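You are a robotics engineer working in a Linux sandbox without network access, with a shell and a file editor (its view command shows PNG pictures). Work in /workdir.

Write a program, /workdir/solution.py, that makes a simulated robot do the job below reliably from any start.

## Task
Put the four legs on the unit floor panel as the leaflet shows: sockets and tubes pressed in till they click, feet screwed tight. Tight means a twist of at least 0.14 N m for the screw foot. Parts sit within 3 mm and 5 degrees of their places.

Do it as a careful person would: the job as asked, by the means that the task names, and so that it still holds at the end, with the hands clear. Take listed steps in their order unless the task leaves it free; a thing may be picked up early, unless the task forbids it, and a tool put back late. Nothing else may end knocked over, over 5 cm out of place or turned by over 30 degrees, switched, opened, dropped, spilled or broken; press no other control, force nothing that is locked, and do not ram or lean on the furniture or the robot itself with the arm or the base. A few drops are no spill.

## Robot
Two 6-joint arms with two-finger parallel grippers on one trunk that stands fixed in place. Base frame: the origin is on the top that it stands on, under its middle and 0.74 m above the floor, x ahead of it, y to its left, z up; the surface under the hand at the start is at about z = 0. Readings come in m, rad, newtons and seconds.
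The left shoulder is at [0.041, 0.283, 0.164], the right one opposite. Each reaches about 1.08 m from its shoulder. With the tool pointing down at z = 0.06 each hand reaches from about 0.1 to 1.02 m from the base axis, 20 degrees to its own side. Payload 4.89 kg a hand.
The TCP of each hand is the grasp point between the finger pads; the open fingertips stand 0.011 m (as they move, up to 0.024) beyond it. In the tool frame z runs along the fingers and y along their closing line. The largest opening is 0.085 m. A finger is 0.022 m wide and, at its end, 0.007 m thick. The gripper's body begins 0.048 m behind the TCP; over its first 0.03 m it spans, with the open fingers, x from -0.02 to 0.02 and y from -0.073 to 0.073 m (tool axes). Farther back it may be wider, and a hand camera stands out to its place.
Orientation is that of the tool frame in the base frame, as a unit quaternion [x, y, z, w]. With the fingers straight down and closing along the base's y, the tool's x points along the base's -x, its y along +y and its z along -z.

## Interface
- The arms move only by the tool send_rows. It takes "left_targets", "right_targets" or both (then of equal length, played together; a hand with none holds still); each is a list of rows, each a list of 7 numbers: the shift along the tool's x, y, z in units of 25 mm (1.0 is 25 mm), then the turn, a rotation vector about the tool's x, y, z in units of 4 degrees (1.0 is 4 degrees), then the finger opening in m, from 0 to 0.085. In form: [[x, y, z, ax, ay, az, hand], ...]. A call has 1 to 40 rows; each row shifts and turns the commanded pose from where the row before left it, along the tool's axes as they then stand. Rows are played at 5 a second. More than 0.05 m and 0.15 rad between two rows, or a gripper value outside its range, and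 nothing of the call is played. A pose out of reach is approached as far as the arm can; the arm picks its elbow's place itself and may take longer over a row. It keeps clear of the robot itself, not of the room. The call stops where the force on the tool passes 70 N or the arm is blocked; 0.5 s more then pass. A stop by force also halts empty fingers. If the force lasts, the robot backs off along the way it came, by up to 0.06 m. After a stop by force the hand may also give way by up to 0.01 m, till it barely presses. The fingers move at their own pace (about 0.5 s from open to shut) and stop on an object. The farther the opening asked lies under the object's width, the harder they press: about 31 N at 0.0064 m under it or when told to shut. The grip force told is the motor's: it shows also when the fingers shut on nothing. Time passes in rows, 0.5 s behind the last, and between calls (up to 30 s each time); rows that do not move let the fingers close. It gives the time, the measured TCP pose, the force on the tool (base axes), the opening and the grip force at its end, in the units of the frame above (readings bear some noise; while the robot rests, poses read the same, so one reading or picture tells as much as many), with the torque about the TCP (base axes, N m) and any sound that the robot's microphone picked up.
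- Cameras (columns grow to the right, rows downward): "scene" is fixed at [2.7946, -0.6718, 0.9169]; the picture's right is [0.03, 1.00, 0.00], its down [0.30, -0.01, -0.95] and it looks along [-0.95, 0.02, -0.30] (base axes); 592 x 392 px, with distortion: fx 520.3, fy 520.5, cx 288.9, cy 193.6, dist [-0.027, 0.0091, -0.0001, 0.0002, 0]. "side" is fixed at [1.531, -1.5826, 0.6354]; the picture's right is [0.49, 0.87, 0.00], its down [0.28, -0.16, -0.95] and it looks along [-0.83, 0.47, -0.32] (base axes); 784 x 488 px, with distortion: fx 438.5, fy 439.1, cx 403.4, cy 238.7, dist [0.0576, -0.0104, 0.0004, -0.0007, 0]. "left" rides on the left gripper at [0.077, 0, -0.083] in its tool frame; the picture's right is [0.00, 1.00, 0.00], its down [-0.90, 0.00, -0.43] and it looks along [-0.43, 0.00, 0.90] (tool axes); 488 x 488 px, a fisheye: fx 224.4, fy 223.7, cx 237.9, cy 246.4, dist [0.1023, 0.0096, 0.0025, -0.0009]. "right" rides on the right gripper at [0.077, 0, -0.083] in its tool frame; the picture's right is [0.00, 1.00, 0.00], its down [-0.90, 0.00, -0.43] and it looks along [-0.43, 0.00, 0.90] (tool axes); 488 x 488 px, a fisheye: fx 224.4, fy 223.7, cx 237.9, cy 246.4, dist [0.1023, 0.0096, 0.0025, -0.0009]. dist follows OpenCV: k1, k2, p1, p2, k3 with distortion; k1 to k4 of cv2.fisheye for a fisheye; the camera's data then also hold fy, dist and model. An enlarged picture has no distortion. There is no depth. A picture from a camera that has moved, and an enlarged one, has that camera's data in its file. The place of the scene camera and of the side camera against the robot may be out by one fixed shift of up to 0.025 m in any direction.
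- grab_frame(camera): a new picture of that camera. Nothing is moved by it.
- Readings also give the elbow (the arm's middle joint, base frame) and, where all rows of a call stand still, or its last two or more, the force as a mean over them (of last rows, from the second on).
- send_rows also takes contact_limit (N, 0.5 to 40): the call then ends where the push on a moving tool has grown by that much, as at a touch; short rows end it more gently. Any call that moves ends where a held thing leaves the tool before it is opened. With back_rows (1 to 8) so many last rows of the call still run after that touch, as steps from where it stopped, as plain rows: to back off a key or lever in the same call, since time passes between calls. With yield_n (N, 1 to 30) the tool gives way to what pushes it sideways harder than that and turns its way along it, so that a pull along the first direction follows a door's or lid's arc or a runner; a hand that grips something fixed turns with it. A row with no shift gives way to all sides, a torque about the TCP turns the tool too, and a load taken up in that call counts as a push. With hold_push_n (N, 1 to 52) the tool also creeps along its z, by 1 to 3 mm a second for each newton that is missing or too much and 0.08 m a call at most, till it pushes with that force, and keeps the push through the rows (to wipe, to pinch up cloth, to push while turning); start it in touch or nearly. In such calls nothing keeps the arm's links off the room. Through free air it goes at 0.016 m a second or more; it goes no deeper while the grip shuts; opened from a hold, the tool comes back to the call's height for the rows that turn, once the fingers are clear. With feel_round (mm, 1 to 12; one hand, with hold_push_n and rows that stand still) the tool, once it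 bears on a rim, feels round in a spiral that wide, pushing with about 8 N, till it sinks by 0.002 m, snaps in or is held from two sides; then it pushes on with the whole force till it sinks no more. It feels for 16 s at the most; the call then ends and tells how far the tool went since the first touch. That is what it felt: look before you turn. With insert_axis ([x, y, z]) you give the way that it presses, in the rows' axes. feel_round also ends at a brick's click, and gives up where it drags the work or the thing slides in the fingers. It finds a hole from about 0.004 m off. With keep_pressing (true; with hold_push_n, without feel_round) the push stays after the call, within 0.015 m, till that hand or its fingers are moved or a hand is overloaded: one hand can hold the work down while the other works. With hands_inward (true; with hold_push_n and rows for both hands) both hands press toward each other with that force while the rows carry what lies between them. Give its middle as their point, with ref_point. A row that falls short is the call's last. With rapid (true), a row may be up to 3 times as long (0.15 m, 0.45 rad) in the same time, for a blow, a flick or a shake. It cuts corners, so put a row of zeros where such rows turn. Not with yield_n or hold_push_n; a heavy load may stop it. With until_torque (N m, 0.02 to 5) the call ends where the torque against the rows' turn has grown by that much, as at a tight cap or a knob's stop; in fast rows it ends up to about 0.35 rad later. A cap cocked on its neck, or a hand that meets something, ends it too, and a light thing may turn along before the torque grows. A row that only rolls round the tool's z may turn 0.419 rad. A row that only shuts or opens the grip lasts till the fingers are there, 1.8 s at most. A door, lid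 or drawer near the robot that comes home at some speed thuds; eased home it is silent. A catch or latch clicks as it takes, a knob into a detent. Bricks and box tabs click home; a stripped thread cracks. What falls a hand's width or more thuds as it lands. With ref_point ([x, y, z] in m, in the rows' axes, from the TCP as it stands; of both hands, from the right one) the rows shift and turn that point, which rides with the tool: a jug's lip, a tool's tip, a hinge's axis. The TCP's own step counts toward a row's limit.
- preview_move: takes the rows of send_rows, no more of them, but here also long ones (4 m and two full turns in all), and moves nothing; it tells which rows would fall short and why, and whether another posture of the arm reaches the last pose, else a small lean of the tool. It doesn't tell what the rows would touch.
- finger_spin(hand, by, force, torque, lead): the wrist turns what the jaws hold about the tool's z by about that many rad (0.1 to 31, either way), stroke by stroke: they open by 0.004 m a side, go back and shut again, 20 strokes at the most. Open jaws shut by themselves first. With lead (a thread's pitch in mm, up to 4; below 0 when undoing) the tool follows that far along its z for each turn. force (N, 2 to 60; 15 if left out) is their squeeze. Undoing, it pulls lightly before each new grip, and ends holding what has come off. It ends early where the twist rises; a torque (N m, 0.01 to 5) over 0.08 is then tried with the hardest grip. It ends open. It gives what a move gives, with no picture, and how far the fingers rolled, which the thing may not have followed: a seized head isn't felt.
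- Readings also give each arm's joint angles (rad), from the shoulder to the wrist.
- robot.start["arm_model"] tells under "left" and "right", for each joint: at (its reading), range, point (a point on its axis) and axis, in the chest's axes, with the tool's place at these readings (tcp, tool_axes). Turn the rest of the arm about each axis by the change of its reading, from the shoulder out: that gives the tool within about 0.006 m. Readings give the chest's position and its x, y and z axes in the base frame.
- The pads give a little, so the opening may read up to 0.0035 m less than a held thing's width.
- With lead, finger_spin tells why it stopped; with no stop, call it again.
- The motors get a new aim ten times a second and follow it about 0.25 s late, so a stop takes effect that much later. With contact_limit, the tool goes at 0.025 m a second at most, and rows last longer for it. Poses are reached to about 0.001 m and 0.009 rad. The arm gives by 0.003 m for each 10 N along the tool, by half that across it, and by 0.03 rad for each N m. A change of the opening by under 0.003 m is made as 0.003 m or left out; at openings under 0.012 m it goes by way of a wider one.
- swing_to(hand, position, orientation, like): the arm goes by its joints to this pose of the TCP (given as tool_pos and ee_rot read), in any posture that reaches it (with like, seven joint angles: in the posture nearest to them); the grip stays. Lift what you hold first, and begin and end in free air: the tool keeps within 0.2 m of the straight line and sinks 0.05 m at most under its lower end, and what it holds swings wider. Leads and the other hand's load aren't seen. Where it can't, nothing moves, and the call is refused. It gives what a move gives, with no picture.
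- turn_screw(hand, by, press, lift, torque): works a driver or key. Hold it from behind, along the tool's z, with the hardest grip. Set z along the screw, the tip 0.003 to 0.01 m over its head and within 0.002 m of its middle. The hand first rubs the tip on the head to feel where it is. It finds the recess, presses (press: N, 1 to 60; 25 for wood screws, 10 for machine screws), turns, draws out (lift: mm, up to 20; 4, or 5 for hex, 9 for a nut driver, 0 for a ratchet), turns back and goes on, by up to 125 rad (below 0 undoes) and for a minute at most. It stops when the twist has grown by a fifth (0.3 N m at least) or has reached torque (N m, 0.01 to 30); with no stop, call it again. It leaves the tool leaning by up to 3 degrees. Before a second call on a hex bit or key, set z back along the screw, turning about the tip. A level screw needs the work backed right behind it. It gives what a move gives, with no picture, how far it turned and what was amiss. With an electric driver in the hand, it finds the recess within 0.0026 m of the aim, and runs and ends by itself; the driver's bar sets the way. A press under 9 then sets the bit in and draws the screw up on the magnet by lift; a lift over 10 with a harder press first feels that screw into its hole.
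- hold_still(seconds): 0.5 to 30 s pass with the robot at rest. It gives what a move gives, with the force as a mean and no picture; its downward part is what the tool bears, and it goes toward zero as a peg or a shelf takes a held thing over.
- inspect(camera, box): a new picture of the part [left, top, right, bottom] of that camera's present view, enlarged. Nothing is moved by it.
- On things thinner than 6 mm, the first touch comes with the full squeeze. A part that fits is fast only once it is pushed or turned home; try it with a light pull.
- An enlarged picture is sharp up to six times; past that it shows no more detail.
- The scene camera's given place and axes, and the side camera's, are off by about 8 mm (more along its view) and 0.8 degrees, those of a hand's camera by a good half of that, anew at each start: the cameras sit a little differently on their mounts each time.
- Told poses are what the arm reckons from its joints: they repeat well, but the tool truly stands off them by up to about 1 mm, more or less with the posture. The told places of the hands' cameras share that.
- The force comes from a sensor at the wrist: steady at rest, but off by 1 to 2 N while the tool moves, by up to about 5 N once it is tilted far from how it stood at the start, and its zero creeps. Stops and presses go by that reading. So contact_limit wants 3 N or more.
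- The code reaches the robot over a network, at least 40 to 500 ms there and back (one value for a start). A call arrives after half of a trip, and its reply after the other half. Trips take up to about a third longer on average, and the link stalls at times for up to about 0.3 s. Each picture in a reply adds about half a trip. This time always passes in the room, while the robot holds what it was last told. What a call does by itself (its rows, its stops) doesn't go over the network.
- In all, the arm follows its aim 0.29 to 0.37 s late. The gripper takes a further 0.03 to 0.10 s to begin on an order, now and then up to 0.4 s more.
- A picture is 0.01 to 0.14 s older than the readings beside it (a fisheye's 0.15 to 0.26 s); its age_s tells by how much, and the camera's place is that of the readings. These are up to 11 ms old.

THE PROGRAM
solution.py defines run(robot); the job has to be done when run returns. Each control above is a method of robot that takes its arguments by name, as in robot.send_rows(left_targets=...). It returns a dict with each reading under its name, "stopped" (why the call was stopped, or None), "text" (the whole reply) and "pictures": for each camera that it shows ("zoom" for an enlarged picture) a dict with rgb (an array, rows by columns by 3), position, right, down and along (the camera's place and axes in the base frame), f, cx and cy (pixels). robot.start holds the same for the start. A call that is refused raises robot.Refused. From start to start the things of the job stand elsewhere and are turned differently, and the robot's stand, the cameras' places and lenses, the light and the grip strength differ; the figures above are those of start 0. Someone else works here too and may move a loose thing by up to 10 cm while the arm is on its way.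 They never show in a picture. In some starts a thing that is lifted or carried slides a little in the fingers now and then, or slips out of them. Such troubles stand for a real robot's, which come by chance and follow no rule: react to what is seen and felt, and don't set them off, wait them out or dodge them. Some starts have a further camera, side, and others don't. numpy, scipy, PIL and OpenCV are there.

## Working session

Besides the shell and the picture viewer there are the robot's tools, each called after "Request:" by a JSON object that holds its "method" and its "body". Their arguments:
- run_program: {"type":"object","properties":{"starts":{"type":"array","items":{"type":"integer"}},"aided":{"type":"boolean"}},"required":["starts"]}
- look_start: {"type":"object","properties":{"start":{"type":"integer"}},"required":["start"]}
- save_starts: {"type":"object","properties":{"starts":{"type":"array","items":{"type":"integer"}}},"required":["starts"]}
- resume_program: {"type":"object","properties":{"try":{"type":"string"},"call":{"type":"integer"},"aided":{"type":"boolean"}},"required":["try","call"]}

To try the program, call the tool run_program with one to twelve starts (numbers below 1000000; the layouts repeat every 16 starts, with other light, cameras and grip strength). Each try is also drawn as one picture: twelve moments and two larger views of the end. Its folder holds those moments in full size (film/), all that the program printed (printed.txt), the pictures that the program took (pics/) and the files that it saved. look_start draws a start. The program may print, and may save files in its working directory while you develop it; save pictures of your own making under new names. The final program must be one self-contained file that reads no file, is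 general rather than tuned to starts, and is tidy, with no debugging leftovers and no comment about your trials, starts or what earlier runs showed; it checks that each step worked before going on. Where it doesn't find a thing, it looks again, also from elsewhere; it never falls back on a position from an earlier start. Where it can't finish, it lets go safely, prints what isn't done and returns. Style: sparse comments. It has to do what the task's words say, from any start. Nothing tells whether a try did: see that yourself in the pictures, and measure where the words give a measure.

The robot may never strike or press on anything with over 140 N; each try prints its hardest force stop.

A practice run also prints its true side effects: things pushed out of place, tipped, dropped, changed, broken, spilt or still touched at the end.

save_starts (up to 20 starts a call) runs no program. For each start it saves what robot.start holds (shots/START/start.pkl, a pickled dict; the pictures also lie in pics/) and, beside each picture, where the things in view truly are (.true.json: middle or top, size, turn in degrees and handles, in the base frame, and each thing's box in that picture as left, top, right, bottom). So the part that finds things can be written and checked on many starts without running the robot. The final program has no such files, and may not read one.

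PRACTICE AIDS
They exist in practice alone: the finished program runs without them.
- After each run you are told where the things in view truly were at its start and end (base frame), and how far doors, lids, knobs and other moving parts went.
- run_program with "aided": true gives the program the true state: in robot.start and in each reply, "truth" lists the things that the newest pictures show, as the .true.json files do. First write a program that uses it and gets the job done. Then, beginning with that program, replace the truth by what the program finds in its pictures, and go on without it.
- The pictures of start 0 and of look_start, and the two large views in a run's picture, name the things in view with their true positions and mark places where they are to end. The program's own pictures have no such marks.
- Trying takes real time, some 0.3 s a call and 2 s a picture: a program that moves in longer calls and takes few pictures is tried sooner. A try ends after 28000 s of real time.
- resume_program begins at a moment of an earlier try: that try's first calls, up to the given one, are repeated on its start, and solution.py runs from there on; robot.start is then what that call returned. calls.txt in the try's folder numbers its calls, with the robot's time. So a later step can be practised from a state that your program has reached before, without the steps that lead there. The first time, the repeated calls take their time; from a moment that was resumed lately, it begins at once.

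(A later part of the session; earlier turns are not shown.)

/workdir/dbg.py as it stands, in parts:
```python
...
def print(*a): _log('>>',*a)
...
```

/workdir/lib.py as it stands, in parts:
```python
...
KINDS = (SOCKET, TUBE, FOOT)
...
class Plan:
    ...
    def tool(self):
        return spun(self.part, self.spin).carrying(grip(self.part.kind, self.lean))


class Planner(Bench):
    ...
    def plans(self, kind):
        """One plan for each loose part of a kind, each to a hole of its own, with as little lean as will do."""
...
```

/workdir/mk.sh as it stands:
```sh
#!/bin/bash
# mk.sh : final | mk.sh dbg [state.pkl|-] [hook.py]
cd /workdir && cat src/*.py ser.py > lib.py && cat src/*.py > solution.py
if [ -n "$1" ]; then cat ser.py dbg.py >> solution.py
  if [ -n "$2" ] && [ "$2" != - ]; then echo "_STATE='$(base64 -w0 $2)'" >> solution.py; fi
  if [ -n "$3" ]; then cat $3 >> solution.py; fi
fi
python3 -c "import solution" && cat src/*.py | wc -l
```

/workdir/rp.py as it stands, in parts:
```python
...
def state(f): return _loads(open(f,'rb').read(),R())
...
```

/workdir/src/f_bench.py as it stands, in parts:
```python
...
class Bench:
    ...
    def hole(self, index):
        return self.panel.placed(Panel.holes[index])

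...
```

```bash
cd /workdir; cat src/h_job.py
```

```text
# ---------------------------------------------------------------- the job

TIGHT = 0.2      # N m; the task asks for 0.14
PATIENCE = 6     # setbacks in a row


class Job(Planner):
    def __init__(self, robot):
        super().__init__(robot)
        self.explored = False
        self.in_doubt = False  # whether to look round before going on
        self.plan = None      # how the part in hand was taken
        self.tight = set()
        self.displaced = {}   # where the stands belong that have been slid aside

    def use(self, arm):
        self.park(self.other(arm))
        self.working = arm

    def go(self, arm, goal):
        if not self.travel(arm, goal):
            raise Trouble(f"no free way for the {arm.hand} arm")

    def reach(self, arm, goal, what):
        arm.move(goal, stride=0.005, contact_limit=6)
        if arm.stopped:
            raise Trouble(f"the fingers met something on their way to the {what}")

    def let_go(self, arm):
        arm.held = None
        arm.fingers(min(arm.width + ROOM, WIDE_OPEN))
        arm.move(backed(arm.tool, STAND_OFF))

    def pick(self, plan):
        arm, part, kind = plan.arm, plan.part, plan.part.kind
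        self.use(arm)
        arm.opening = kind.width + ROOM
        for _ in range(3):
            self.go(arm, backed(plan.tool, LOOK_FROM))
            seen, share = self.refit(part, [self.look(arm)], (10, 7, 5, 3, 2))
            if not share > 0.55:
                self.loose.remove(part)
                raise Trouble(f"the {kind.name} isn't where it was")
            moved, part.origin = np.linalg.norm(seen.origin - part.origin), seen.origin
            if moved < 0.005:
                break
        self.failed_grips.append(plan.tool)
        arm.move(backed(plan.tool, LOOK_FROM - 0.02))
        self.reach(arm, plan.tool, kind.name)
        arm.fingers(0)
        self.loose.remove(part)
        if arm.width < kind.width - 0.005 or (arm.width > kind.width + 0.005 and plan.lean not in TURNING_LEANS):
            raise Trouble(f"the fingers didn't close on the {kind.name}")
        self.failed_grips.pop()
        self.plan, arm.held = plan, arm.tool.seeing(replace(part, sunk=0))
        arm.held.origin[1] = 0
        arm.move(arm.tool.nudged(lift(part)), stride=0.012)

    def lay(self, plan):
        """Sets the part in hand down where the plan would take it from."""
        self.go(plan.arm, plan.tool.nudged(lift(plan.part)))
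        plan.arm.move(plan.tool.nudged(-0.008 * UP), stride=0.003, contact_limit=4)
        self.let_go(plan.arm)
        self.in_doubt = True

    def hover(self, arm, place):
        """Goes to place(), which rides with the panel, and looks whether the panel is still there."""
        for _ in range(3):
            goal = place()
            self.go(arm, goal)
            view = self.look(arm)
            if not self.find_panel([view]):
                break
            if np.linalg.norm(place().origin - goal.origin) < 0.008:
                return view
        raise Trouble("the panel isn't where it was")

    def check_hold(self, arm, view, thoroughly):
        """Corrects how the part sits in the fingers, where it has slid."""
        part, (x, y, z) = arm.tool.carrying(arm.held), arm.tool.axes.T
        freedom = [np.r_[0.01 * part.axes[:, 2], 0, 0, 0]]
        if thoroughly:
            freedom = [np.r_[0.01 * x, 0, 0, 0], np.r_[0.01 * z, 0, 0, 0], np.r_[0, 0, 0, 0.1 * y]]
        seen, share = fitted(part, [view], np.transpose(freedom), (14, 10, 6, 4, 3), self.parts(), slack=2)
        if share > SEEN and np.linalg.norm(seen.origin - part.origin) > 0.08 * part.length * (not thoroughly):
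            arm.held = arm.tool.seeing(seen)

    def insert(self, arm):
        kind = arm.held.kind
        for hole in sorted(self.open_holes(kind), key=lambda n: n != self.plan.hole):
            costs, spins = self.putting(arm, kind, hole, arm.held.seeing(TCP))
            if costs.min() < np.inf:
                break
        else:
            self.lay(self.plan)
            raise Trouble(f"no hole is within reach of the {arm.hand} hand")
        spin = SPINS[np.argmin(costs + 0.05 * np.abs(spins - arm.joints[5]))]

        def at(height):
            return spun(upright(kind, self.hole(hole), height), spin).carrying(arm.held.seeing(TCP))

        def entered():
            return arm.tool.placed(arm.held.origin)[2] < kind.mouth - (0.012 if kind is FOOT else 0.005)

        for attempt in range(3):
            self.check_hold(arm, self.hover(arm, lambda: at(kind.mouth + STAND_OFF)), thoroughly=attempt > 0)
            clicks, weight, down = arm.clicks, arm.pull, (-UP @ arm.tool.axes).tolist()
            arm.move(at(kind.mouth + 0.03))
            arm.move(at(kind.mouth + 0.012), stride=0.01)
            arm.move(at(kind.home - 0.003), stride=0.002, contact_limit=5)
            for search in {}, {"feel_round": 4}:
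                if not entered():
                    arm.wait(6, hold_push_n=8, insert_axis=down, **search)
            for push in (24, 32) * (kind is not FOOT):
                if entered() and arm.clicks == clicks:
                    arm.wait(8, hold_push_n=push, insert_axis=down)
            if entered() and (kind is FOOT or arm.clicks > clicks or self.resists_a_pull(arm, weight)):
                self.legs[hole].append(kind)
                return self.let_go(arm)
            arm.move(at(kind.mouth + 0.03), stride=0.01)
        self.lay(self.plan)
        raise Trouble(f"the {kind.name} doesn't go in")

    def resists_a_pull(self, arm, weight):
        for _ in range(12):
            arm.move(arm.tool.nudged(0.002 * UP))
            if arm.pull - weight > 5:
                return True
        return False

    def screw(self, hole):
        """Turns a foot down stroke by stroke, till its twist says that it is tight."""
        choices = [(arm, *self.putting(arm, FOOT, hole, grip(FOOT, 0))) for arm in self.arms]
        arm, costs, spins = max(choices, key=lambda c: 0.2 * (c[0] is self.working) - np.minimum(c[1], 5).mean())
        if np.isfinite(costs).mean() < 0.7:
            raise Trouble("no hand can turn the foot")
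        self.use(arm)
        sense = MIRROR[arm.hand][1]
        spin = SPINS[np.argmin(np.where(np.isfinite(costs), spins * sense, 9))]

        def at(height):
            return spun(upright(FOOT, self.hole(hole), height), spin).carrying(grip(FOOT, 0))

        arm.opening = FOOT.width + ROOM
        self.hover(arm, lambda: at(FOOT.home + STAND_OFF))
        arm.move(at(FOOT.home + 0.04))
        self.reach(arm, at(FOOT.home + 0.004), "foot")
        for _ in range(8):
            if self.stroke(arm, sense):
                break
            arm.fingers(FOOT.width + 0.012)
            arm.roll(-2.8 - arm.joints[5] * sense, 0.35)
        else:
            raise Trouble("the foot doesn't come tight")
        self.let_go(arm)
        if abs(self.feel_height(arm) - upright(FOOT, UP, FOOT.home).length - FOOT.home) > 0.004:
            raise Trouble("the foot is stiff, but not down")
        self.tight.add(hole)

    def stroke(self, arm, sense):
        """Grips the foot and turns it as far as the wrist goes; tells whether it has come tight."""
        zero = arm.steady_twist()
        arm.fingers(0)
        if abs(arm.width - FOOT.width) > 0.005:
            raise Trouble("the fingers didn't close on the foot")
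        arm.roll(min(2.2 - arm.joints[5] * sense, 5.2), 0.135, hold_push_n=4, until_torque=0.08)
        stiff = bool(arm.stopped)
        for step in range(24):
            twist = arm.steady_twist() - zero
            if twist > TIGHT:
                return True
            if (twist < 0.05 and not (stiff and step < 8)) or arm.joints[5] * sense > 2.88:
                break
            arm.roll(0.04, 0.04)
        return False

    def feel_height(self, arm):
        """Touches what is under the hand with the shut fingertips, and gives its height."""
        above = arm.tool
        arm.fingers(0.02)
        arm.move(above.nudged(-STAND_OFF * UP), stride=0.003, contact_limit=4)
        height = arm.tool.origin[2] - fingertip(arm.width)
        arm.move(above)
        return height

    def slide(self, n, goal):
        """Slides a stand to the goal by a corner of its sheet."""
        choice = self.sliding(self.stands[n], goal)
        if not choice:
            raise Trouble("no hand can slide the leaflet")
        arm, held_by = choice
        self.use(arm)
        arm.opening = 2 * ROOM
        self.go(arm, backed(self.stands[n].carrying(held_by), STAND_OFF))
        self.follow_stands([self.look(arm)])
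        self.go(arm, backed(self.stands[n].carrying(held_by), STAND_OFF))
        self.reach(arm, self.stands[n].carrying(held_by), "leaflet")
        arm.fingers(0)
        arm.move(goal.carrying(held_by), stride=0.005, contact_limit=15)
        moved = arm.tool.carrying(held_by.seeing(TCP))
        self.stands[n] = level(Stand, moved.yaw).nudged(moved.origin * FLAT)
        arm.fingers(2 * ROOM)
        arm.move(backed(arm.tool, STAND_OFF))
        self.follow_stands(self.look_round(arm, self.panel.origin, 0.32))
        if np.linalg.norm(self.stands[n].origin - goal.origin) > 0.025:
            raise Trouble("the leaflet didn't slide to its place")

    def fit(self, kind):
        """Fits one more part, or does what that needs first."""
        if self.working.held:
            return self.insert(self.working)
        plans = self.plans(kind)
        blocked = [plan.part for plan in plans if not plan.arm]
        for part in blocked:
            take, lay = self.turning(part) if part.fallen else (None, None)
            if take:
                self.pick(take)
                return self.lay(lay)
        room = blocked and self.making_room()
        if room:
            self.displaced.setdefault(room[0], self.stands[room[0]])
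            return self.slide(*room)
        if len(blocked) == len(plans):
            raise Trouble(f"no {kind.name} is within reach")
        self.pick(min((plan for plan in plans if plan.arm), key=lambda plan: (not plan.part.fallen, plan.cost)))
        self.insert(self.working)

    def put_stands_back(self):
        for n, home in list(self.displaced.items()):
            if np.linalg.norm(self.stands[n].origin - home.origin) > 0.02:
                self.slide(n, home)
            del self.displaced[n]

    def back_off(self, arm):
        if not arm.held:
            arm.fingers(min(arm.width + ROOM, WIDE_OPEN))
        if arm.tool.origin[2] < 0.22 or arm.leaning:
            pose = raised(arm.hand, arm.tool.pose, arm.tool.origin[2] + 0.05)
            arm.follow(line(arm.hand, arm.tool.pose, pose, 0.005), contact_limit=10)

    def step(self):
        slack = [n for n, leg in enumerate(self.legs) if FOOT in leg and n not in self.tight]
        if not self.explored:
            self.explore()
            self.explored = True
        elif self.in_doubt:
            self.back_off(self.working)
            self.survey(self.working.tool.origin * FLAT)
            self.in_doubt = False
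        elif slack:
            self.screw(slack[0])
        elif len(self.tight) < 4:
            self.fit(KINDS[min(map(len, self.legs))])
        else:
            self.put_stands_back()

    def progress(self):
        return sum(map(len, self.legs)) + len(self.tight)

    def undone(self):
        counts = [(f"legs without their {kind.name}", len(self.open_holes(kind))) for kind in KINDS]
        counts += [("feet not tight", 4 - len(self.tight)), ("leaflets not put back", len(self.displaced))]
        return [f"{what}: {count}" for what, count in counts if count]

    def work(self):
        setbacks = 0
        for _ in range(150):
            before = self.progress()
            try:
                self.step()
            except Trouble as trouble:
                print(trouble)
                setbacks += 1
                self.in_doubt = self.explored
            if self.progress() > before:
                setbacks = 0
            if setbacks > PATIENCE or not self.undone():
                return

    def leave(self):
        """Lets go of everything and takes the hands out of the way."""
        chores = [lambda: self.back_off(self.working), self.put_stands_back, *(partial(self.park, arm) for arm in self.arms)]
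        if self.working.held:
            chores.insert(0, partial(self.lay, self.plan))
        for chore in chores:
            try:
                chore()
            except Trouble as trouble:
                print(trouble)


def run(robot):
    job = Job(robot)
    job.work()
    job.leave()
    print("not done: " + "; ".join(job.undone()) if job.undone() else "done")
```

```bash
cd /workdir; cat dbg.py; echo ------; cat h2.py; echo -----; cat h1.py; echo -----; cat rp.py; echo -----; cat tv15.py; echo ----; cat tv14.py; echo ----; cat sm.sh lg.sh; cat ser.py; cat ds.py
```

```text
# ======== development wrapper (not part of the final program)
import time,traceback,builtins,base64
np.set_printoptions(suppress=True,precision=4,linewidth=200)
class _R:
    _is_robot=1
    def __init__(s,r): s.r=r;s.start=r.start;s.Refused=r.Refused;s.n=0;s.t=0;s.truth=None;s.last=r.start;s.pics=0
    def __getattr__(s,name):
        def call(**k):
            o=getattr(s.r,name)(**k);s.n+=1;s.t=o.get('time_s',s.t)
            if name in('grab_frame','inspect'): s.truth=o.get('truth');s.pics+=1
            if 'left_tool_pos' in o: s.last=o
            opts={a:b for a,b in k.items() if 'targets' not in a and a!='insert_axis'}
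            if name=='send_rows' and ((opts and opts!={'contact_limit':6}) or o['stopped'] or 'heard' in o['text']):
                h='left' if 'left_targets' in k else 'right'
                hd=[l.replace('tool went since the first touch','')[4:] if 'since' in l else l for l in o['text'].splitlines() if 'heard' in l or 'since the first' in l]
                st=(o['stopped'] or '');st=st[st.find(':')+2:][:36] if st else ''
                _log(f"   {h[0]} {' '.join(f'{a[:4]}={b}' for a,b in opts.items())} p={np.array(o[h+'_tool_pos'])} F={np.round(o[h+'_force'],1)} Tz={o[h+'_ft_torque'][2]} w={o[h+'_gripper_width']} {st} {hd or ''}")
            return o
        return call
_rob=None;_job=None
def _log(*a): builtins.print(f'[{_rob.n} {_rob.t:.0f}s]',*a)
def print(*a): _log('>>',*a)
def _wrap(cls,name,fmt):
    f=getattr(cls,name)
    def g(self,*a,**k):
        r=f(self,*a,**k)
        try: m=fmt(self,r,*a,**k)
        except Exception as e: m='fmt '+repr(e)
        if m: _log(name,m)
        return r
    setattr(cls,name,g)
def _pre(cls,name,fmt):
    f=getattr(cls,name)
    def g(self,*a,**k):
        m=fmt(self,*a,**k)
        if m: _log(name,m)
        return f(self,*a,**k)
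    setattr(cls,name,g)
def _saved(job,r,arm):
    names=[f.name for f in traceback.extract_stack() if f.name not in('g','_saved')]
    open(f'look_{_rob.n:04d}.pkl','wb').write(_dumps(dict(job=job,hand=arm.hand,caller=names[-1],stack=names,truth=_rob.truth,n=_rob.n,pic=_rob.pics)))
def _step(job):
    open(f'step_{_rob.n:04d}.pkl','wb').write(_dumps(dict(job=job,n=_rob.n)))
def _yaw(t): return round(float(np.degrees(t.yaw)),1)
def _true(part):
    c=[t for t in _rob.truth or [] if part.kind.name in t['name']]
    if not c: return ''
    t=min(c,key=lambda t:np.linalg.norm(np.array(t['centre'])-part.middle))
    return f"err {np.round((part.middle-t['centre'])*1000,1)} tilt {t['tilt']}"
_wrap(Bench,'look',_saved)
_pre(Job,'step',_step)
_wrap(Bench,'calibrate',lambda s,r,arm,v:f'{arm.hand} {np.round(arm.mount*1000,1)} views {len(r)}')
_wrap(Bench,'find_stands',lambda s,r,*a,**k:[(x.origin[:2],_yaw(x)) for x in s.stands])
_wrap(Bench,'find_stored',lambda s,r,*a,**k:f'missing {[s.missing(k) for k in KINDS]}')
_wrap(Bench,'find_astray',lambda s,p,v,pl,h:any(map(s.missing,KINDS)) and f'{len(v)} {np.round(pl[:2],2)} {[s.missing(k) for k in KINDS]} '+str(p and (p.kind.name,np.round(p.middle,3),np.round(p.axes[:,2],2),int(support(p,v,s.neighbours(p))),_true(p))))
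_pre(Job,'pick',lambda s,p:f'{p.part.kind.name} {p.part.middle} {p.arm.hand} spin {np.degrees(p.spin):.0f} lean {np.degrees(p.lean):.0f} hole {p.hole} cost {p.cost:.2f}')
_pre(Job,'lay',lambda s,p:f'{p.part.middle} {np.round(p.part.axes[:,2],2)}')
_pre(Job,'slide',lambda s,n,g:f'{n} {g.origin}')
_pre(Job,'screw',lambda s,h:f'hole {h}')
_wrap(Job,'feel_height',lambda s,r,a:f'{r:.4f}')
_wrap(Job,'stroke',lambda s,r,a,se:r and f'tight Tz={a.twist}')
_pre(Bench,'survey',lambda s,p,**k:f'{p}')
_ch=Job.check_hold
def _check(s,arm,view,thoroughly):
    h=arm.held;_ch(s,arm,view,thoroughly)
    _log('hold',_true(arm.tool.carrying(arm.held)),'' if h is arm.held else f'corrected by {np.round((arm.held.origin-h.origin)*1000,1)} {np.round(arm.held.axes[:,2]-h.axes[:,2],3)}')
Job.check_hold=_check
_STATE=None
def _hook(job): pass
def run(robot):
    global _rob
    _rob=_R(robot)
    try:
        if _STATE:
            s=_loads(base64.b64decode(_STATE),_rob);job=s['job'];_rob.n=s['n']
            for a in job.arms: a.wait()
        else: job=Job(_rob)
        _hook(job)
        job.work();job.leave();print(job.undone() or 'done')
    except Exception: builtins.print(traceback.format_exc())
    _log('end')
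------
# test hook: drop parts on purpose
_P_DROP=0.5;_drop={'at':None};_rng=None
_pk=Job.pick
def _pick(s,p):
    global _rng
    if _rng is None: _rng=np.random.default_rng(int(abs(s.arms[0].mount[0])*1e7))
    _drop['at']=None
    if not p.part.fallen and _rng.random()<_P_DROP: _drop['at']=_rng.uniform(0.01,0.45)
    _pk(s,p)
Job.pick=_pick
_fo=Arm.follow
def _follow(s,path,**o):
    if s.held and _drop['at'] is not None and not o and not np.isnan(path).any():
        d=np.r_[0,np.cumsum(np.linalg.norm(np.diff(skeleton(s.hand,path)[1],axis=0),axis=1))]
        if d[-1]>_drop['at']:
            k=int(np.searchsorted(d,_drop['at']));_drop['at']=None
            _fo(s,path[:k+1])
            part=s.tool.carrying(s.held);_log('>> DROP',part.kind.name,part.middle)
            z=[0]*6;s.call(s.robot.send_rows,**{s.hand+'_targets':[z+[min(s.width+0.012,.085)]]*4+[z+[0]]*4})
            s.wait();return
        _drop['at']-=d[-1]
    _fo(s,path,**o)
Arm.follow=_follow
Job.screw=lambda s,h:s.tight.add(h)
-----
def _work(job):
    try: job.step()
    except Trouble as t: print(t, _rob.last['text'])
Job.work=_work;Job.leave=lambda s:None
-----
# replay saved looks offline
import pickle,glob,re,os,numpy as np,builtins
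from lib import *
from lib import _loads
np.set_printoptions(suppress=True,precision=3,linewidth=200)
from tl import load
from ds import draw,save
class R:
    pic=None
    def grab_frame(self,camera): return {'pictures':{camera:self.pic}}
def states(run): return sorted(glob.glob(f'/workdir/runs/{run}/look_*.pkl'))
def state(f): return _loads(open(f,'rb').read(),R())
def restore(f,s=None):
    s=s or state(f);J=s['job'];arm=J.arms[s['hand']=='right'];d=os.path.dirname(f)
    pf=sorted([p for p in glob.glob(d+'/pics/*.png') if '/000_' not in p],key=lambda p:int(os.path.basename(p).split('_')[0]))
    s['file']=pf[s['pic']-1];J.robot.pic=load(s['file'])
    w=Arm.wait;Arm.wait=lambda *a,**k:None
    v=J.look(arm);Arm.wait=w
    return J,arm,v,s
def each(run,caller,lo=0,hi=9999):
    for f in states(run):
        if lo<=int(f[-8:-4])<=hi:
            s=state(f)
            if s['caller'] in caller: yield restore(f,s)
def true(s,name,near):
    c=[t for t in s['truth'] or [] if name in t['name']]
    return min(c,key=lambda t:np.linalg.norm(np.array(t['centre'])-near)) if c else None
-----
from rp import *
import sys,time
from tv14 import odd
def groups(run):
    G=[];last=-9
    for J,a,v,s in each(run,['look_round'],76):
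        if 'survey' not in s['stack']: continue
        if not G or len(G[-1])==4: G.append([])
        G[-1].append((J,a,v,s))
    return G
if __name__=='__main__':
  for run in sys.argv[1:]:
    done=set()
    for g in groups(run)[:22]:
        J,a,v,s=g[-1];V=[x[2] for x in g];place=a.tool.origin*FLAT
        T={tuple(t['centre']):t for x in g for t in x[3]['truth'] if any(k.name in t['name'] for k in KINDS)}
        key=(tuple(place.round(1)),len(J.fitted_parts(J.panel)),tuple(sorted(tuple(np.round(c,2)) for c in T if c[2]>-0.1 and min(abs(c[2]-z) for z in(.032,.059,.037,.027,.074))>.0015)))
        if key in done: continue
        done.add(key)
        J.loose=[p for p in J.loose if not p.fallen and abs(p.middle[0]-.55)<.4 and (not any(np.linalg.norm((p.middle-c)[:2])<.02 and abs(p.middle[2]-c[2])>.002 for c in T))]
        t=time.time();J.follow_parts(V);out=[]
        while p:=J.find_astray(V,place,0.27):
            c=min(T,key=lambda c:np.linalg.norm(p.middle-c))
            out.append(f"{p.kind.name} err {np.round((p.middle-c)*1000)} tilt {np.degrees(np.arccos(p.axes[2,2])):.0f}/{T[c]['tilt']} sup {support(p,V,J.neighbours(p))} sh {J.refit(p,V,(2,))[1]:.2f}");J.loose.append(p)
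        miss=[(c,T[c]['tilt']) for c in T if c[2]>-.1 and np.abs(c-place)[:2].max()<.27 and not any(np.linalg.norm(p.middle-c)<.009 for p in J.parts())]
        builtins.print(run[4:],s['n'],place[:2].round(2),out,'MISSED '+str(miss) if miss else '',f'{time.time()-t:.0f}s')
----
from rp import *
import sys,cv2
def crop(v,p,r=60,k=2,things=(),others=()):
    im=draw(v,things,3,k,others);c=(v.pixels(np.array(p))*k).round().astype(int)
    im=np.pad(im,((r*k,r*k),(r*k,r*k),(0,0)));c=np.clip(c,0,488*k-1)
    return im[c[1]:c[1]+2*r*k,c[0]:c[0]+2*r*k]
def odd(J,s):
    out=[]
    for t in s['truth']:
        k=[k for k in KINDS if k.name in t['name']]
        if k:
            c=np.array(t['centre'])
            if not any(np.linalg.norm(p.middle-c)<0.0045 and not p.fallen for p in J.parts() if p.kind is k[0]): out.append(t)
    return out
if __name__=='__main__':
    ims=[]
    for run,lo,hi in [('024_start59',150,161),('024_start59',89,100),('024_start33',202,214),('024_start33',260,275),('024_start26',329,340)]:
        L=list(each(run,['look_round'],lo,hi))[:4]
        J,a,v,s=L[-1]
        T={tuple(t['centre']):t for _,_,_,ss in L for t in odd(J,ss)}
        for t in T.values():
            builtins.print(run,lo,t['name'],t['centre'],t['tilt'],t['yaw'],t['foot_top_z'])
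            if len(ims)<30 and t['centre'][2]>-0.1: ims+=[crop(v,t['centre']) for _,_,v,_ in L[:3]]
    save(ims,6)
----
#!/bin/bash
for d in "$@"; do f=$d/printed.txt; echo "== $d: snaps $(grep -c snap $f) feel $(grep -c 'feel=' $f) push8 $(grep -c 'hold=8 p' $f) tight $(grep 'feel_height' $f | awk '{printf $4" "}') $(tail -n1 $f)"; grep -E '>>|corrected|Traceback|Error|lay |survey|heard.*(thud|crack)' $f | cut -c1-220; done
#!/bin/bash
grep -v -E '^\[[0-9]* [0-9]*s\]    |follow_stands|calibrate|find_stands' $1/printed.txt | sed -E 's/array//g; s/ +/ /g; s/ [0-9]+s\]/]/' | awk '{k=$0; sub(/^\[[0-9]*\]/,"",k); if(k!=p) print; p=k}' | cut -c1-210 | sed -n "${2:-1},${3:-30}p"


import pickle,io
class _P(pickle.Pickler):
    def persistent_id(s,o):
        if isinstance(o,Kind): return ('kind',o.name)
        if isinstance(o,type) and globals().get(o.__name__) is o and o.__module__==Frame.__module__: return ('class',o.__name__)
        if getattr(type(o),'_is_robot',0): return ('robot',)
def _dumps(o):
    f=io.BytesIO();_P(f).dump(o);return f.getvalue()
def _loads(b,robot):
    class U(pickle.Unpickler):
        def persistent_load(s,p): return {k.name:k for k in KINDS}[p[1]] if p[0]=='kind' else globals()[p[1]] if p[0]=='class' else robot
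    return U(io.BytesIO(b)).load()
# offline dataset helpers
import glob,re,os,json,numpy as np
from tl import load
from lay import layouts
def src(*names):
    g={}
    exec(compile(''.join(open('/workdir/src/'+n).read() for n in names),'src','exec'),g)
    return g
S=0.437;C=np.sqrt(1-S*S)
CAM=np.array([[0,1,0],[-C,0,-S],[-S,0,C]]).T
def tool(p):
    A=np.array([p['right'],p['down'],p['along']]).T@CAM.T
    u,_,v=np.linalg.svd(A);A=u@v
    return p['position']-A@[0.077,0,-0.083],A
def pics(run):
    out=[]
    for f in sorted(glob.glob(f'/workdir/runs/{run}/pics/*_left.png')+glob.glob(f'/workdir/runs/{run}/pics/*_right.png')):
        if '/000_' in f: continue
        p=load(f);p['hand']='left' if 'left' in os.path.basename(f) else 'right';p['file']=f
        out.append(p)
    return out
RUNS=['015_start96','015_start98','015_start100','015_start103','015_start105','015_start110','015_start107','015_start111','014_start24','014_start13']
def lay(run): return layouts()[int(re.search(r'start(\d+)',run).group(1))%16]
def views(g,run,mounts):
    P=pics(run);V=[]
    home={}
    for p in P:
        t,A=tool(p);p['q']=g['joint_angles'](p['hand'],g['pose_of'](t,A))[0];p['A']=A;p['t']=t
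    G=g['gripper_balls'](0.085)
    for k,p in enumerate(P):
        own=g['balls'](p['t']+G[:,:3]@p['A'].T,0);own[:,3]=G[:,3]+0.003
        palm=g['balls'](p['t']+np.array([[0,y,z] for y in(-.05,-.025,0,.025,.05) for z in(-.07,-.09)])@p['A'].T,0.022)
        B=[own,g['MAST'],*g['PEDESTAL'].values()]
        if not np.isnan(p['q'][0]): B.append(g['arm_balls'](p['hand'],p['q'],G)[0][:46])
        oq=[o['q'] for o in P[:8] if o['hand']!=p['hand'] and not np.isnan(o['q'][0])]
        if k<8 and oq:
            q=np.mean(oq,0);q[3:5]=1.2,np.pi/2;q[1:3]=-0.2,1.4
            B.append(g['arm_balls']('left' if p['hand']=='right' else 'right',q,G)[0])
        v=g['View'](p,p['A'],mounts[p['hand']],np.vstack(B));v.hand=p['hand'];v.file=p['file'];V.append(v)
    return V
ALL=('a_geometry.py','b_things.py','c_vision.py','d_arm.py')
def draw(v,things,reach=4,k=1,others=()):
    import cv2
    a=v.rgb.copy();a[v.depth<2]=a[v.depth<2]*0.8+[0,30,0]
    a=cv2.resize(a.clip(0,255).astype(np.uint8),None,fx=k,fy=k,interpolation=cv2.INTER_CUBIC)
    for th in things:
        P,N,m=v.edges(th,reach,others)
        for p,mm in zip((v.pixels(P)+.5)*k-.5,m):
            col=(255,0,0) if np.isnan(mm) else (0,255,0) if abs(mm)<1 else (255,255,0) if mm>0 else (0,200,255)
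            cv2.circle(a,tuple(np.round(p*8).astype(int)),8,col,-1,cv2.LINE_AA,3)
    return a
def save(ims,cols,f='v/m1.jpg'):
    import cv2
    ims=list(ims)
    while len(ims)%cols: ims.append(ims[0]*0)
    cv2.imwrite(f,np.vstack([np.hstack(ims[i:i+cols]) for i in range(0,len(ims),cols)])[...,::-1],[cv2.IMWRITE_JPEG_QUALITY,90])
```

```bash
cd /workdir; ./mk.sh dbg
```

```text
1446
```

Request:
{"method": "run_program", "body": {"starts": [112,122,123,127], "aided": true}}

```text
start 112: the program ran to its end; ended at 469 s after 193 calls; force stops 0; side effects: none; picture: runs/025_start112/film.png
truly, at the start (base frame, m): unit floor panel middle [0.522, -0.13, 0.009], turned 129.0 degrees; leg socket middle [0.732, -0.463, 0.032], turned 126.0 degrees; leg tube middle [0.886, -0.353, 0.059], turned 126.0 degrees; screw foot middle [0.293, -0.011, 0.037], turned 135.0 degrees; leg socket middle [0.673, -0.382, 0.032], turned 126.0 degrees; leg tube middle [0.428, 0.124, 0.059], turned 135.0 degrees; screw foot middle [0.223, 0.06, 0.037], turned 135.0 degrees; leg socket middle [0.806, -0.41, 0.032], turned 126.0 degrees; leg tube middle [0.828, -0.271, 0.059], turned 126.0 degrees; screw foot middle [0.359, 0.054, 0.037], turned 135.0 degrees; leg socket middle [0.748, -0.328, 0.032], turned 126.0 degrees; leg tube middle [0.357, 0.194, 0.059], turned 135.0 degrees; screw foot middle [0.288, 0.125, 0.037], turned 135.0 degrees; unit floor leaflet middle [0.298, -0.334, 0.133], turned 142.0 degrees; unit floor parts board middle [0.329, 0.095, 0.023], turned 135.0 degrees
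truly, at the end (base frame, m): unit floor panel middle [0.521, -0.13, 0.009], turned 129.0 degrees; leg socket middle [0.732, -0.463, 0.032], turned 126.0 degrees; leg tube middle [0.886, -0.353, 0.059], turned 126.0 degrees; screw foot middle [0.293, -0.011, 0.037], turned 135.0 degrees; leg socket middle [0.504, -0.261, 0.027], turned 126.0 degrees; leg tube middle [0.428, 0.124, 0.059], turned 135.0 degrees; screw foot middle [0.223, 0.06, 0.037], turned 135.0 degrees; leg socket middle [0.806, -0.41, 0.032], turned 126.0 degrees; leg tube middle [0.828, -0.271, 0.059], turned 126.0 degrees; screw foot middle [0.359, 0.054, 0.037], turned 135.0 degrees; leg socket middle [0.651, -0.14, 0.027], turned 126.0 degrees; leg tube middle [0.357, 0.194, 0.059], turned 135.0 degrees; screw foot middle [0.288, 0.125, 0.037], turned 135.0 degrees
[30 44s] find_stands [(array([ 0.2984, -0.3353]), 142.3)]
[52 83s] calibrate right [-0.4  2.7  2.3  2.8 -0.8  3.6] views 7
[74 120s] calibrate left [ 4.2  5.2 -6.8  1.  -6.1 -1.3] views 7
[74 120s] find_stands [(array([ 0.2982, -0.3344]), 142.3)]
[74 120s] find_stored missing [0, 0, 0]
[75 149s] pick socket [ 0.6734 -0.3832  0.032 ] left spin 315 lean 35 hole 3 cost 2.13
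[85 188s] hold err [-1.4  0.7  0.4] tilt 0 
[88 194s]    l cont=5 p=[ 0.4989 -0.2553  0.0518] F=[3.6 0.9 1.3] Tz=-0.25 w=0.0413 the force on the tool changed by as  
[89 196s]    l hold=24 p=[ 0.4989 -0.2549  0.0506] F=[ 0.4  7.7 24.6] Tz=-0.27 w=0.0413  ['heard: snap']
[91 200s] pick socket [ 0.7481 -0.329   0.032 ] left spin 315 lean 35 hole 0 cost 2.18
[101 229s] hold err [-0.7  0.5  0.4] tilt 0 
[104 234s]    l cont=5 p=[ 0.6448 -0.135   0.0618] F=[4.9 2.8 1. ] Tz=-0.19 w=0.0413 the force on the tool changed by as  
[105 236s]    l hold=8 p=[ 0.6446 -0.1348  0.0616] F=[5.9 2.7 7.4] Tz=-0.15 w=0.0413  
[106 239s]    l hold=8 feel=4 p=[ 0.6442 -0.1345  0.0527] F=[3.6 0.9 1.4] Tz=-0.22 w=0.0413 it sank and bears again, or is held  ['left : [-0.0004, 0.0002, -0.009]']
[107 241s]    l hold=24 p=[ 0.6442 -0.1341  0.051 ] F=[-1.4  3.2 24.1] Tz=-0.25 w=0.0413  ['heard: snap']
[109 244s] >> no socket is within reach
[111 258s]    l cont=10 p=[ 0.6167 -0.1061  0.1453] F=[3.  0.2 0.1] Tz=-0.18 w=0.0853  
[111 258s] survey [ 0.6167 -0.1061  0.    ]
[123 277s] >> no socket is within reach
[124 288s] survey [ 0.6172 -0.1062  0.    ]
[137 312s] >> no socket is within reach
[138 323s] survey [ 0.6169 -0.1062  0.    ]
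[151 347s] >> no socket is within reach
[152 359s] survey [ 0.6164 -0.106   0.    ]
[164 382s] >> no socket is within reach
[165 394s] survey [ 0.616 -0.106  0.   ]
[177 417s] >> no socket is within reach
[178 428s] survey [ 0.616  -0.1059  0.    ]
[191 452s] >> no socket is within reach
[193 469s] >> ['legs without their socket: 2', 'legs without their tube: 4', 'legs without their foot: 4', 'feet not tight: 4']
[193 469s] end

start 122: the program ran to its end; ended at 1075 s after 545 calls; force stops 0; side effects: none; picture: runs/025_start122/film.png
truly, at the start (base frame, m): unit floor panel middle [0.56, 0.16, 0.009], turned 135.0 degrees; leg socket middle [0.734, -0.158, 0.032], turned 135.0 degrees; leg tube middle [0.869, -0.025, 0.059], turned 135.0 degrees; screw foot middle [0.293, 0.272, 0.037], turned 135.0 degrees; leg socket middle [0.663, -0.087, 0.032], turned 135.0 degrees; leg tube middle [0.428, 0.407, 0.059], turned 135.0 degrees; screw foot middle [0.223, 0.343, 0.037], turned 135.0 degrees; leg socket middle [0.799, -0.094, 0.032], turned 135.0 degrees; leg tube middle [0.799, 0.046, 0.059], turned 135.0 degrees; screw foot middle [0.359, 0.337, 0.037], turned 135.0 degrees; leg socket middle [0.729, -0.022, 0.032], turned 135.0 degrees; leg tube middle [0.357, 0.477, 0.059], turned 135.0 degrees; screw foot middle [0.288, 0.408, 0.037], turned 135.0 degrees; unit floor leaflet middle [0.328, -0.1, 0.133], turned 150.0 degrees; unit floor parts board middle [0.77, -0.052, 0.013], turned 135.0 degrees; unit floor parts board middle [0.329, 0.378, 0.023], turned 135.0 degrees
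truly, at the end (base frame, m): unit floor panel middle [0.562, 0.154, 0.009], turned 134.0 degrees; leg socket middle [0.43, 0.153, 0.027], turned 164.0 degrees; leg tube middle [0.692, 0.154, 0.074], turned 152.0 degrees; screw foot middle [0.555, 0.023, 0.116], turned 112.0 degrees; leg socket middle [0.567, 0.284, 0.027], turned 163.0 degrees; leg tube middle [0.567, 0.284, 0.074], turned 119.0 degrees; screw foot middle [0.43, 0.153, 0.116], turned 113.0 degrees; leg socket middle [0.555, 0.023, 0.027], turned 148.0 degrees; leg tube middle [0.555, 0.023, 0.074], turned 117.0 degrees; screw foot middle [0.692, 0.154, 0.116], turned 122.0 degrees; leg socket middle [0.692, 0.154, 0.027], turned 148.0 degrees; leg tube middle [0.43, 0.153, 0.074], turned 98.0 degrees; screw foot middle [0.567, 0.284, 0.116], turned 110.0 degrees
truly, parts that move: brown spares box left lid wing turns from 90 (shut) to 0 (open) degrees: 0 at the start, 0 to 0 on the way, 0 at the end; brown spares box tuck flap turns from 90 (shut) to 0 (open) degrees: -0 at the start, -0 to -0 on the way, -0 at the end
z=0.05 w=0.0538  
[347 698s]    l hold=4 unti=0.08 p=[0.5676 0.2858 0.1444] F=[ 0.1 -4.1  3.7] Tz=0.05 w=0.0528  
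[355 721s]    l hold=4 unti=0.08 p=[0.5677 0.2863 0.141 ] F=[-0.4 -0.3  3.9] Tz=0.04 w=0.0538  
[363 740s]    l hold=4 unti=0.08 p=[0.5676 0.2859 0.1376] F=[-0.2  0.2  0.9] Tz=-0.09 w=0.0538 the torque grew by the amount asked; 
[386 761s] stroke tight Tz=0.23
[390 769s]    l cont=4 p=[0.5675 0.2859 0.1645] F=[-0.6  0.1  1.2] Tz=0.01 w=0.0195 the force on the tool changed by as  
[391 770s] feel_height 0.1419
[391 770s] pick foot [0.2942 0.2712 0.037 ] left spin 0 lean -15 hole 3 cost 0.54
[402 790s] hold err [ 0.2 -0.3  0.1] tilt 0 
[405 796s]    l cont=5 p=[0.5565 0.0225 0.1788] F=[-1.5 -0.8 -0.9] Tz=-0.05 w=0.0541 the force on the tool changed by as  
[406 798s]    l hold=8 p=[0.5569 0.0225 0.1674] F=[-5.2  0.6  1.8] Tz=-0.01 w=0.0541  
[408 800s] screw hole 3
[417 822s]    l hold=4 unti=0.08 p=[0.5558 0.0228 0.1486] F=[3.  0.9 2.5] Tz=0.03 w=0.0531  
[425 846s]    l hold=4 unti=0.08 p=[0.5541 0.0224 0.1447] F=[-0.3 -4.1  5.1] Tz=0.05 w=0.0538  
[433 871s]    l hold=4 unti=0.08 p=[0.5532 0.0223 0.1401] F=[-3.3 -3.   3.8] Tz=0.02 w=0.0538  
[441 890s]    l hold=4 unti=0.08 p=[0.5538 0.0228 0.1371] F=[-1.2  0.1  1.6] Tz=-0.08 w=0.0528 the torque grew by the amount asked; 
[464 911s] stroke tight Tz=0.22
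[468 919s]    l cont=4 p=[0.5539 0.0229 0.1649] F=[-1.1 -0.1  1.9] Tz=0.02 w=0.0198 the force on the tool changed by as  
[469 920s] feel_height 0.1423
[469 920s] pick foot [0.2236 0.342  0.037 ] left spin 345 lean -25 hole 2 cost 0.93
[479 938s] hold err [ 1.8 -1.1  0.5] tilt 0 
[482 944s]    l cont=5 p=[0.4337 0.149  0.1641] F=[-2.6 -0.8  0.3] Tz=-0.11 w=0.0531 the force on the tool changed by as  
[484 947s] screw hole 2
[493 971s]    l hold=4 unti=0.08 p=[0.4321 0.1522 0.1486] F=[ 2.2 -1.7  5.4] Tz=0.04 w=0.0531  
[501 996s]    l hold=4 unti=0.08 p=[0.4295 0.1517 0.1442] F=[-3.6 -4.1  3.7] Tz=0.03 w=0.0538  
[509 1020s]    l hold=4 unti=0.08 p=[0.4301 0.1523 0.1402] F=[-1.1  0.2  3. ] Tz=0.05 w=0.0538  
[517 1039s]    l hold=4 unti=0.08 p=[0.4303 0.1521 0.1369] F=[-0.2 -0.2  1.1] Tz=-0.08 w=0.0531 the torque grew by the amount asked; 
[537 1057s] stroke tight Tz=0.21
[541 1065s]    l cont=4 p=[0.4308 0.152  0.1647] F=[-0.9  0.   1.8] Tz=0.0 w=0.0205 the force on the tool changed by as  
[542 1066s] feel_height 0.1421
[544 1071s]    l cont=10 p=[0.4293 0.1521 0.2562] F=[-0.4  0.  -0.3] Tz=-0.02 w=0.0422  
[545 1075s] >> done
[545 1075s] end

start 123: the simulator could not run this start; take another

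start 127: the program ran to its end; ended at 1078 s after 502 calls; force stops 0; side effects: none; picture: runs/025_start127/film.png
truly, at the start (base frame, m): unit floor panel middle [0.532, 0.145, 0.009], turned 140.0 degrees; leg socket middle [0.731, -0.153, 0.032], turned 139.0 degrees; leg tube middle [0.857, -0.011, 0.059], turned 139.0 degrees; screw foot middle [0.289, 0.285, 0.037], turned 135.0 degrees; leg socket middle [0.656, -0.087, 0.032], turned 139.0 degrees; leg tube middle [0.423, 0.42, 0.059], turned 135.0 degrees; screw foot middle [0.218, 0.356, 0.037], turned 135.0 degrees; leg socket middle [0.792, -0.084, 0.032], turned 139.0 degrees; leg tube middle [0.782, 0.056, 0.059], turned 139.0 degrees; screw foot middle [0.354, 0.351, 0.037], turned 135.0 degrees; leg socket middle [0.717, -0.018, 0.032], turned 139.0 degrees; leg tube middle [0.352, 0.491, 0.059], turned 135.0 degrees; screw foot middle [0.283, 0.421, 0.037], turned 135.0 degrees; unit floor leaflet middle [0.351, -0.135, 0.133], turned 153.0 degrees; unit floor parts board middle [0.324, 0.392, 0.023], turned 135.0 degrees; unit floor parts board middle [0.759, -0.045, 0.013], turned 139.0 degrees
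truly, at the end (base frame, m): unit floor panel middle [0.531, 0.142, 0.009], turned 140.0 degrees; leg socket middle [0.539, 0.01, 0.027], turned 153.0 degrees; leg tube middle [0.661, 0.156, 0.074], turned 154.0 degrees; screw foot middle [0.539, 0.01, 0.116], turned 113.0 degrees; leg socket middle [0.401, 0.126, 0.027], turned 138.0 degrees; leg tube middle [0.401, 0.126, 0.074], turned 90.0 degrees; screw foot middle [0.401, 0.126, 0.116], turned 114.0 degrees; leg socket middle [0.661, 0.156, 0.027], turned 154.0 degrees; leg tube middle [0.539, 0.01, 0.074], turned 123.0 degrees; screw foot middle [0.661, 0.156, 0.116], turned 116.0 degrees; leg socket middle [0.523, 0.272, 0.027], turned 153.0 degrees; leg tube middle [0.523, 0.272, 0.074], turned 90.0 degrees; screw foot middle [0.523, 0.272, 0.116], turned 114.0 degrees
truly, parts that move: brown spares box left lid wing turns from 90 (shut) to 0 (open) degrees: 0 at the start, 0 to 0 on the way, 0 at the end; brown spares box tuck flap turns from 90 (shut) to 0 (open) degrees: -0 at the start, -0 to -0 on the way, -0 at the end
ged by as  
[294 632s] screw hole 1
[303 656s]    l hold=4 unti=0.08 p=[0.5241 0.2732 0.1478] F=[0.1 0.8 3.4] Tz=0.06 w=0.0532  
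[311 680s]    l hold=4 unti=0.08 p=[0.5238 0.273  0.1434] F=[-0.4  0.5  3.2] Tz=0.06 w=0.0528  
[319 700s]    l hold=4 unti=0.08 p=[0.5236 0.273  0.1395] F=[-1.3  0.7  2.7] Tz=0.06 w=0.0536  
[327 721s]    l hold=4 unti=0.08 p=[0.5234 0.273  0.1363] F=[0.1 0.9 0.3] Tz=-0.07 w=0.0536 the torque grew by the amount asked; 
[347 742s] stroke tight Tz=0.25
[351 751s]    l cont=4 p=[0.5238 0.2729 0.1637] F=[0.  0.8 1.1] Tz=0.04 w=0.0196 the force on the tool changed by as  
[352 752s] feel_height 0.1411
[352 752s] pick foot [0.2891 0.2854 0.037 ] left spin 0 lean -15 hole 3 cost 0.55
[363 774s] hold err [-0.4  1.  -1.1] tilt 0 
[366 782s]    l cont=5 p=[0.5398 0.0103 0.1599] F=[-0.2  0.4  0.7] Tz=0.06 w=0.054 the force on the tool changed by as  
[368 785s] screw hole 3
[377 811s]    l hold=4 unti=0.08 p=[0.5387 0.0116 0.148 ] F=[1.1 0.8 2.7] Tz=0.07 w=0.0532  
[385 837s]    l hold=4 unti=0.08 p=[0.5382 0.0115 0.1444] F=[-0.1 -0.6  2.8] Tz=0.03 w=0.0536  
[393 864s]    l hold=4 unti=0.08 p=[0.5385 0.0115 0.1399] F=[2.3 0.4 1.4] Tz=0.04 w=0.0536  
[401 883s]    l hold=4 unti=0.08 p=[0.5391 0.0121 0.1366] F=[0.  1.4 1.1] Tz=-0.1 w=0.0528 the torque grew by the amount asked; 
[418 901s] stroke tight Tz=0.26
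[422 910s]    l cont=4 p=[0.5389 0.0124 0.1636] F=[-0.2  0.8  1.5] Tz=0.02 w=0.02 the force on the tool changed by as  
[423 911s] feel_height 0.1410
[423 911s] pick foot [0.2182 0.3557 0.037 ] left spin 330 lean -25 hole 2 cost 0.96
[433 931s] hold err [ 0.9 -1.4 -0.6] tilt 0 
[436 938s]    l cont=5 p=[0.4039 0.1221 0.1625] F=[-0.6  0.6  0.4] Tz=0.03 w=0.0532 the force on the tool changed by as  
[438 941s] screw hole 2
[447 968s]    l hold=4 unti=0.08 p=[0.4016 0.1267 0.1487] F=[-1.9  5.   3.7] Tz=0.06 w=0.0536  
[458 994s]    l hold=4 unti=0.08 p=[0.4013 0.1269 0.1449] F=[1.6 5.1 3.4] Tz=0.07 w=0.0536  
[466 1016s]    l hold=4 unti=0.08 p=[0.401  0.1265 0.1409] F=[ 2.2 -1.   1.1] Tz=0.09 w=0.0536  
[474 1038s]    l hold=4 unti=0.08 p=[0.4002 0.127  0.1382] F=[-0.3  0.8  0.6] Tz=-0.08 w=0.0528 the torque grew by the amount asked; 
[494 1059s] stroke tight Tz=0.24
[498 1068s]    l cont=4 p=[0.4007 0.127  0.164 ] F=[-0.2  0.6  1.4] Tz=0.07 w=0.02 the force on the tool changed by as  
[499 1069s] feel_height 0.1414
[501 1074s]    l cont=10 p=[0.4003 0.1271 0.2571] F=[-0.2  0.9 -0.7] Tz=0.03 w=0.042  
[502 1078s] >> done
[502 1078s] end
```

```bash
cd /workdir; ls runs/025_start112/step*; cat > tp6.py <<'E'
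from rp import *
import sys,time
for f in ['runs/025_start112/step_0074.pkl','runs/025_start112/step_0090.pkl','runs/025_start112/step_0108.pkl']:
    if not os.path.exists(f): continue
    J=state(f)['job']
    builtins.print(f,[a.tool.origin for a in J.arms])
    for k in KINDS:
        t=time.time()
        for p in J.plans(k): builtins.print(k.name,p.part.middle,p.arm and p.arm.hand,np.degrees([p.spin,p.lean]),p.hole,round(p.cost,2))
    builtins.print([J.hole(n) for n in range(4)],J.legs)
E
python3 tp6.py
```

```text
runs/025_start112/step_0000.pkl
runs/025_start112/step_0075.pkl
runs/025_start112/step_0091.pkl
runs/025_start112/step_0109.pkl
runs/025_start112/step_0123.pkl
runs/025_start112/step_0137.pkl
runs/025_start112/step_0151.pkl
runs/025_start112/step_0164.pkl
runs/025_start112/step_0177.pkl
runs/025_start112/step_0191.pkl
```

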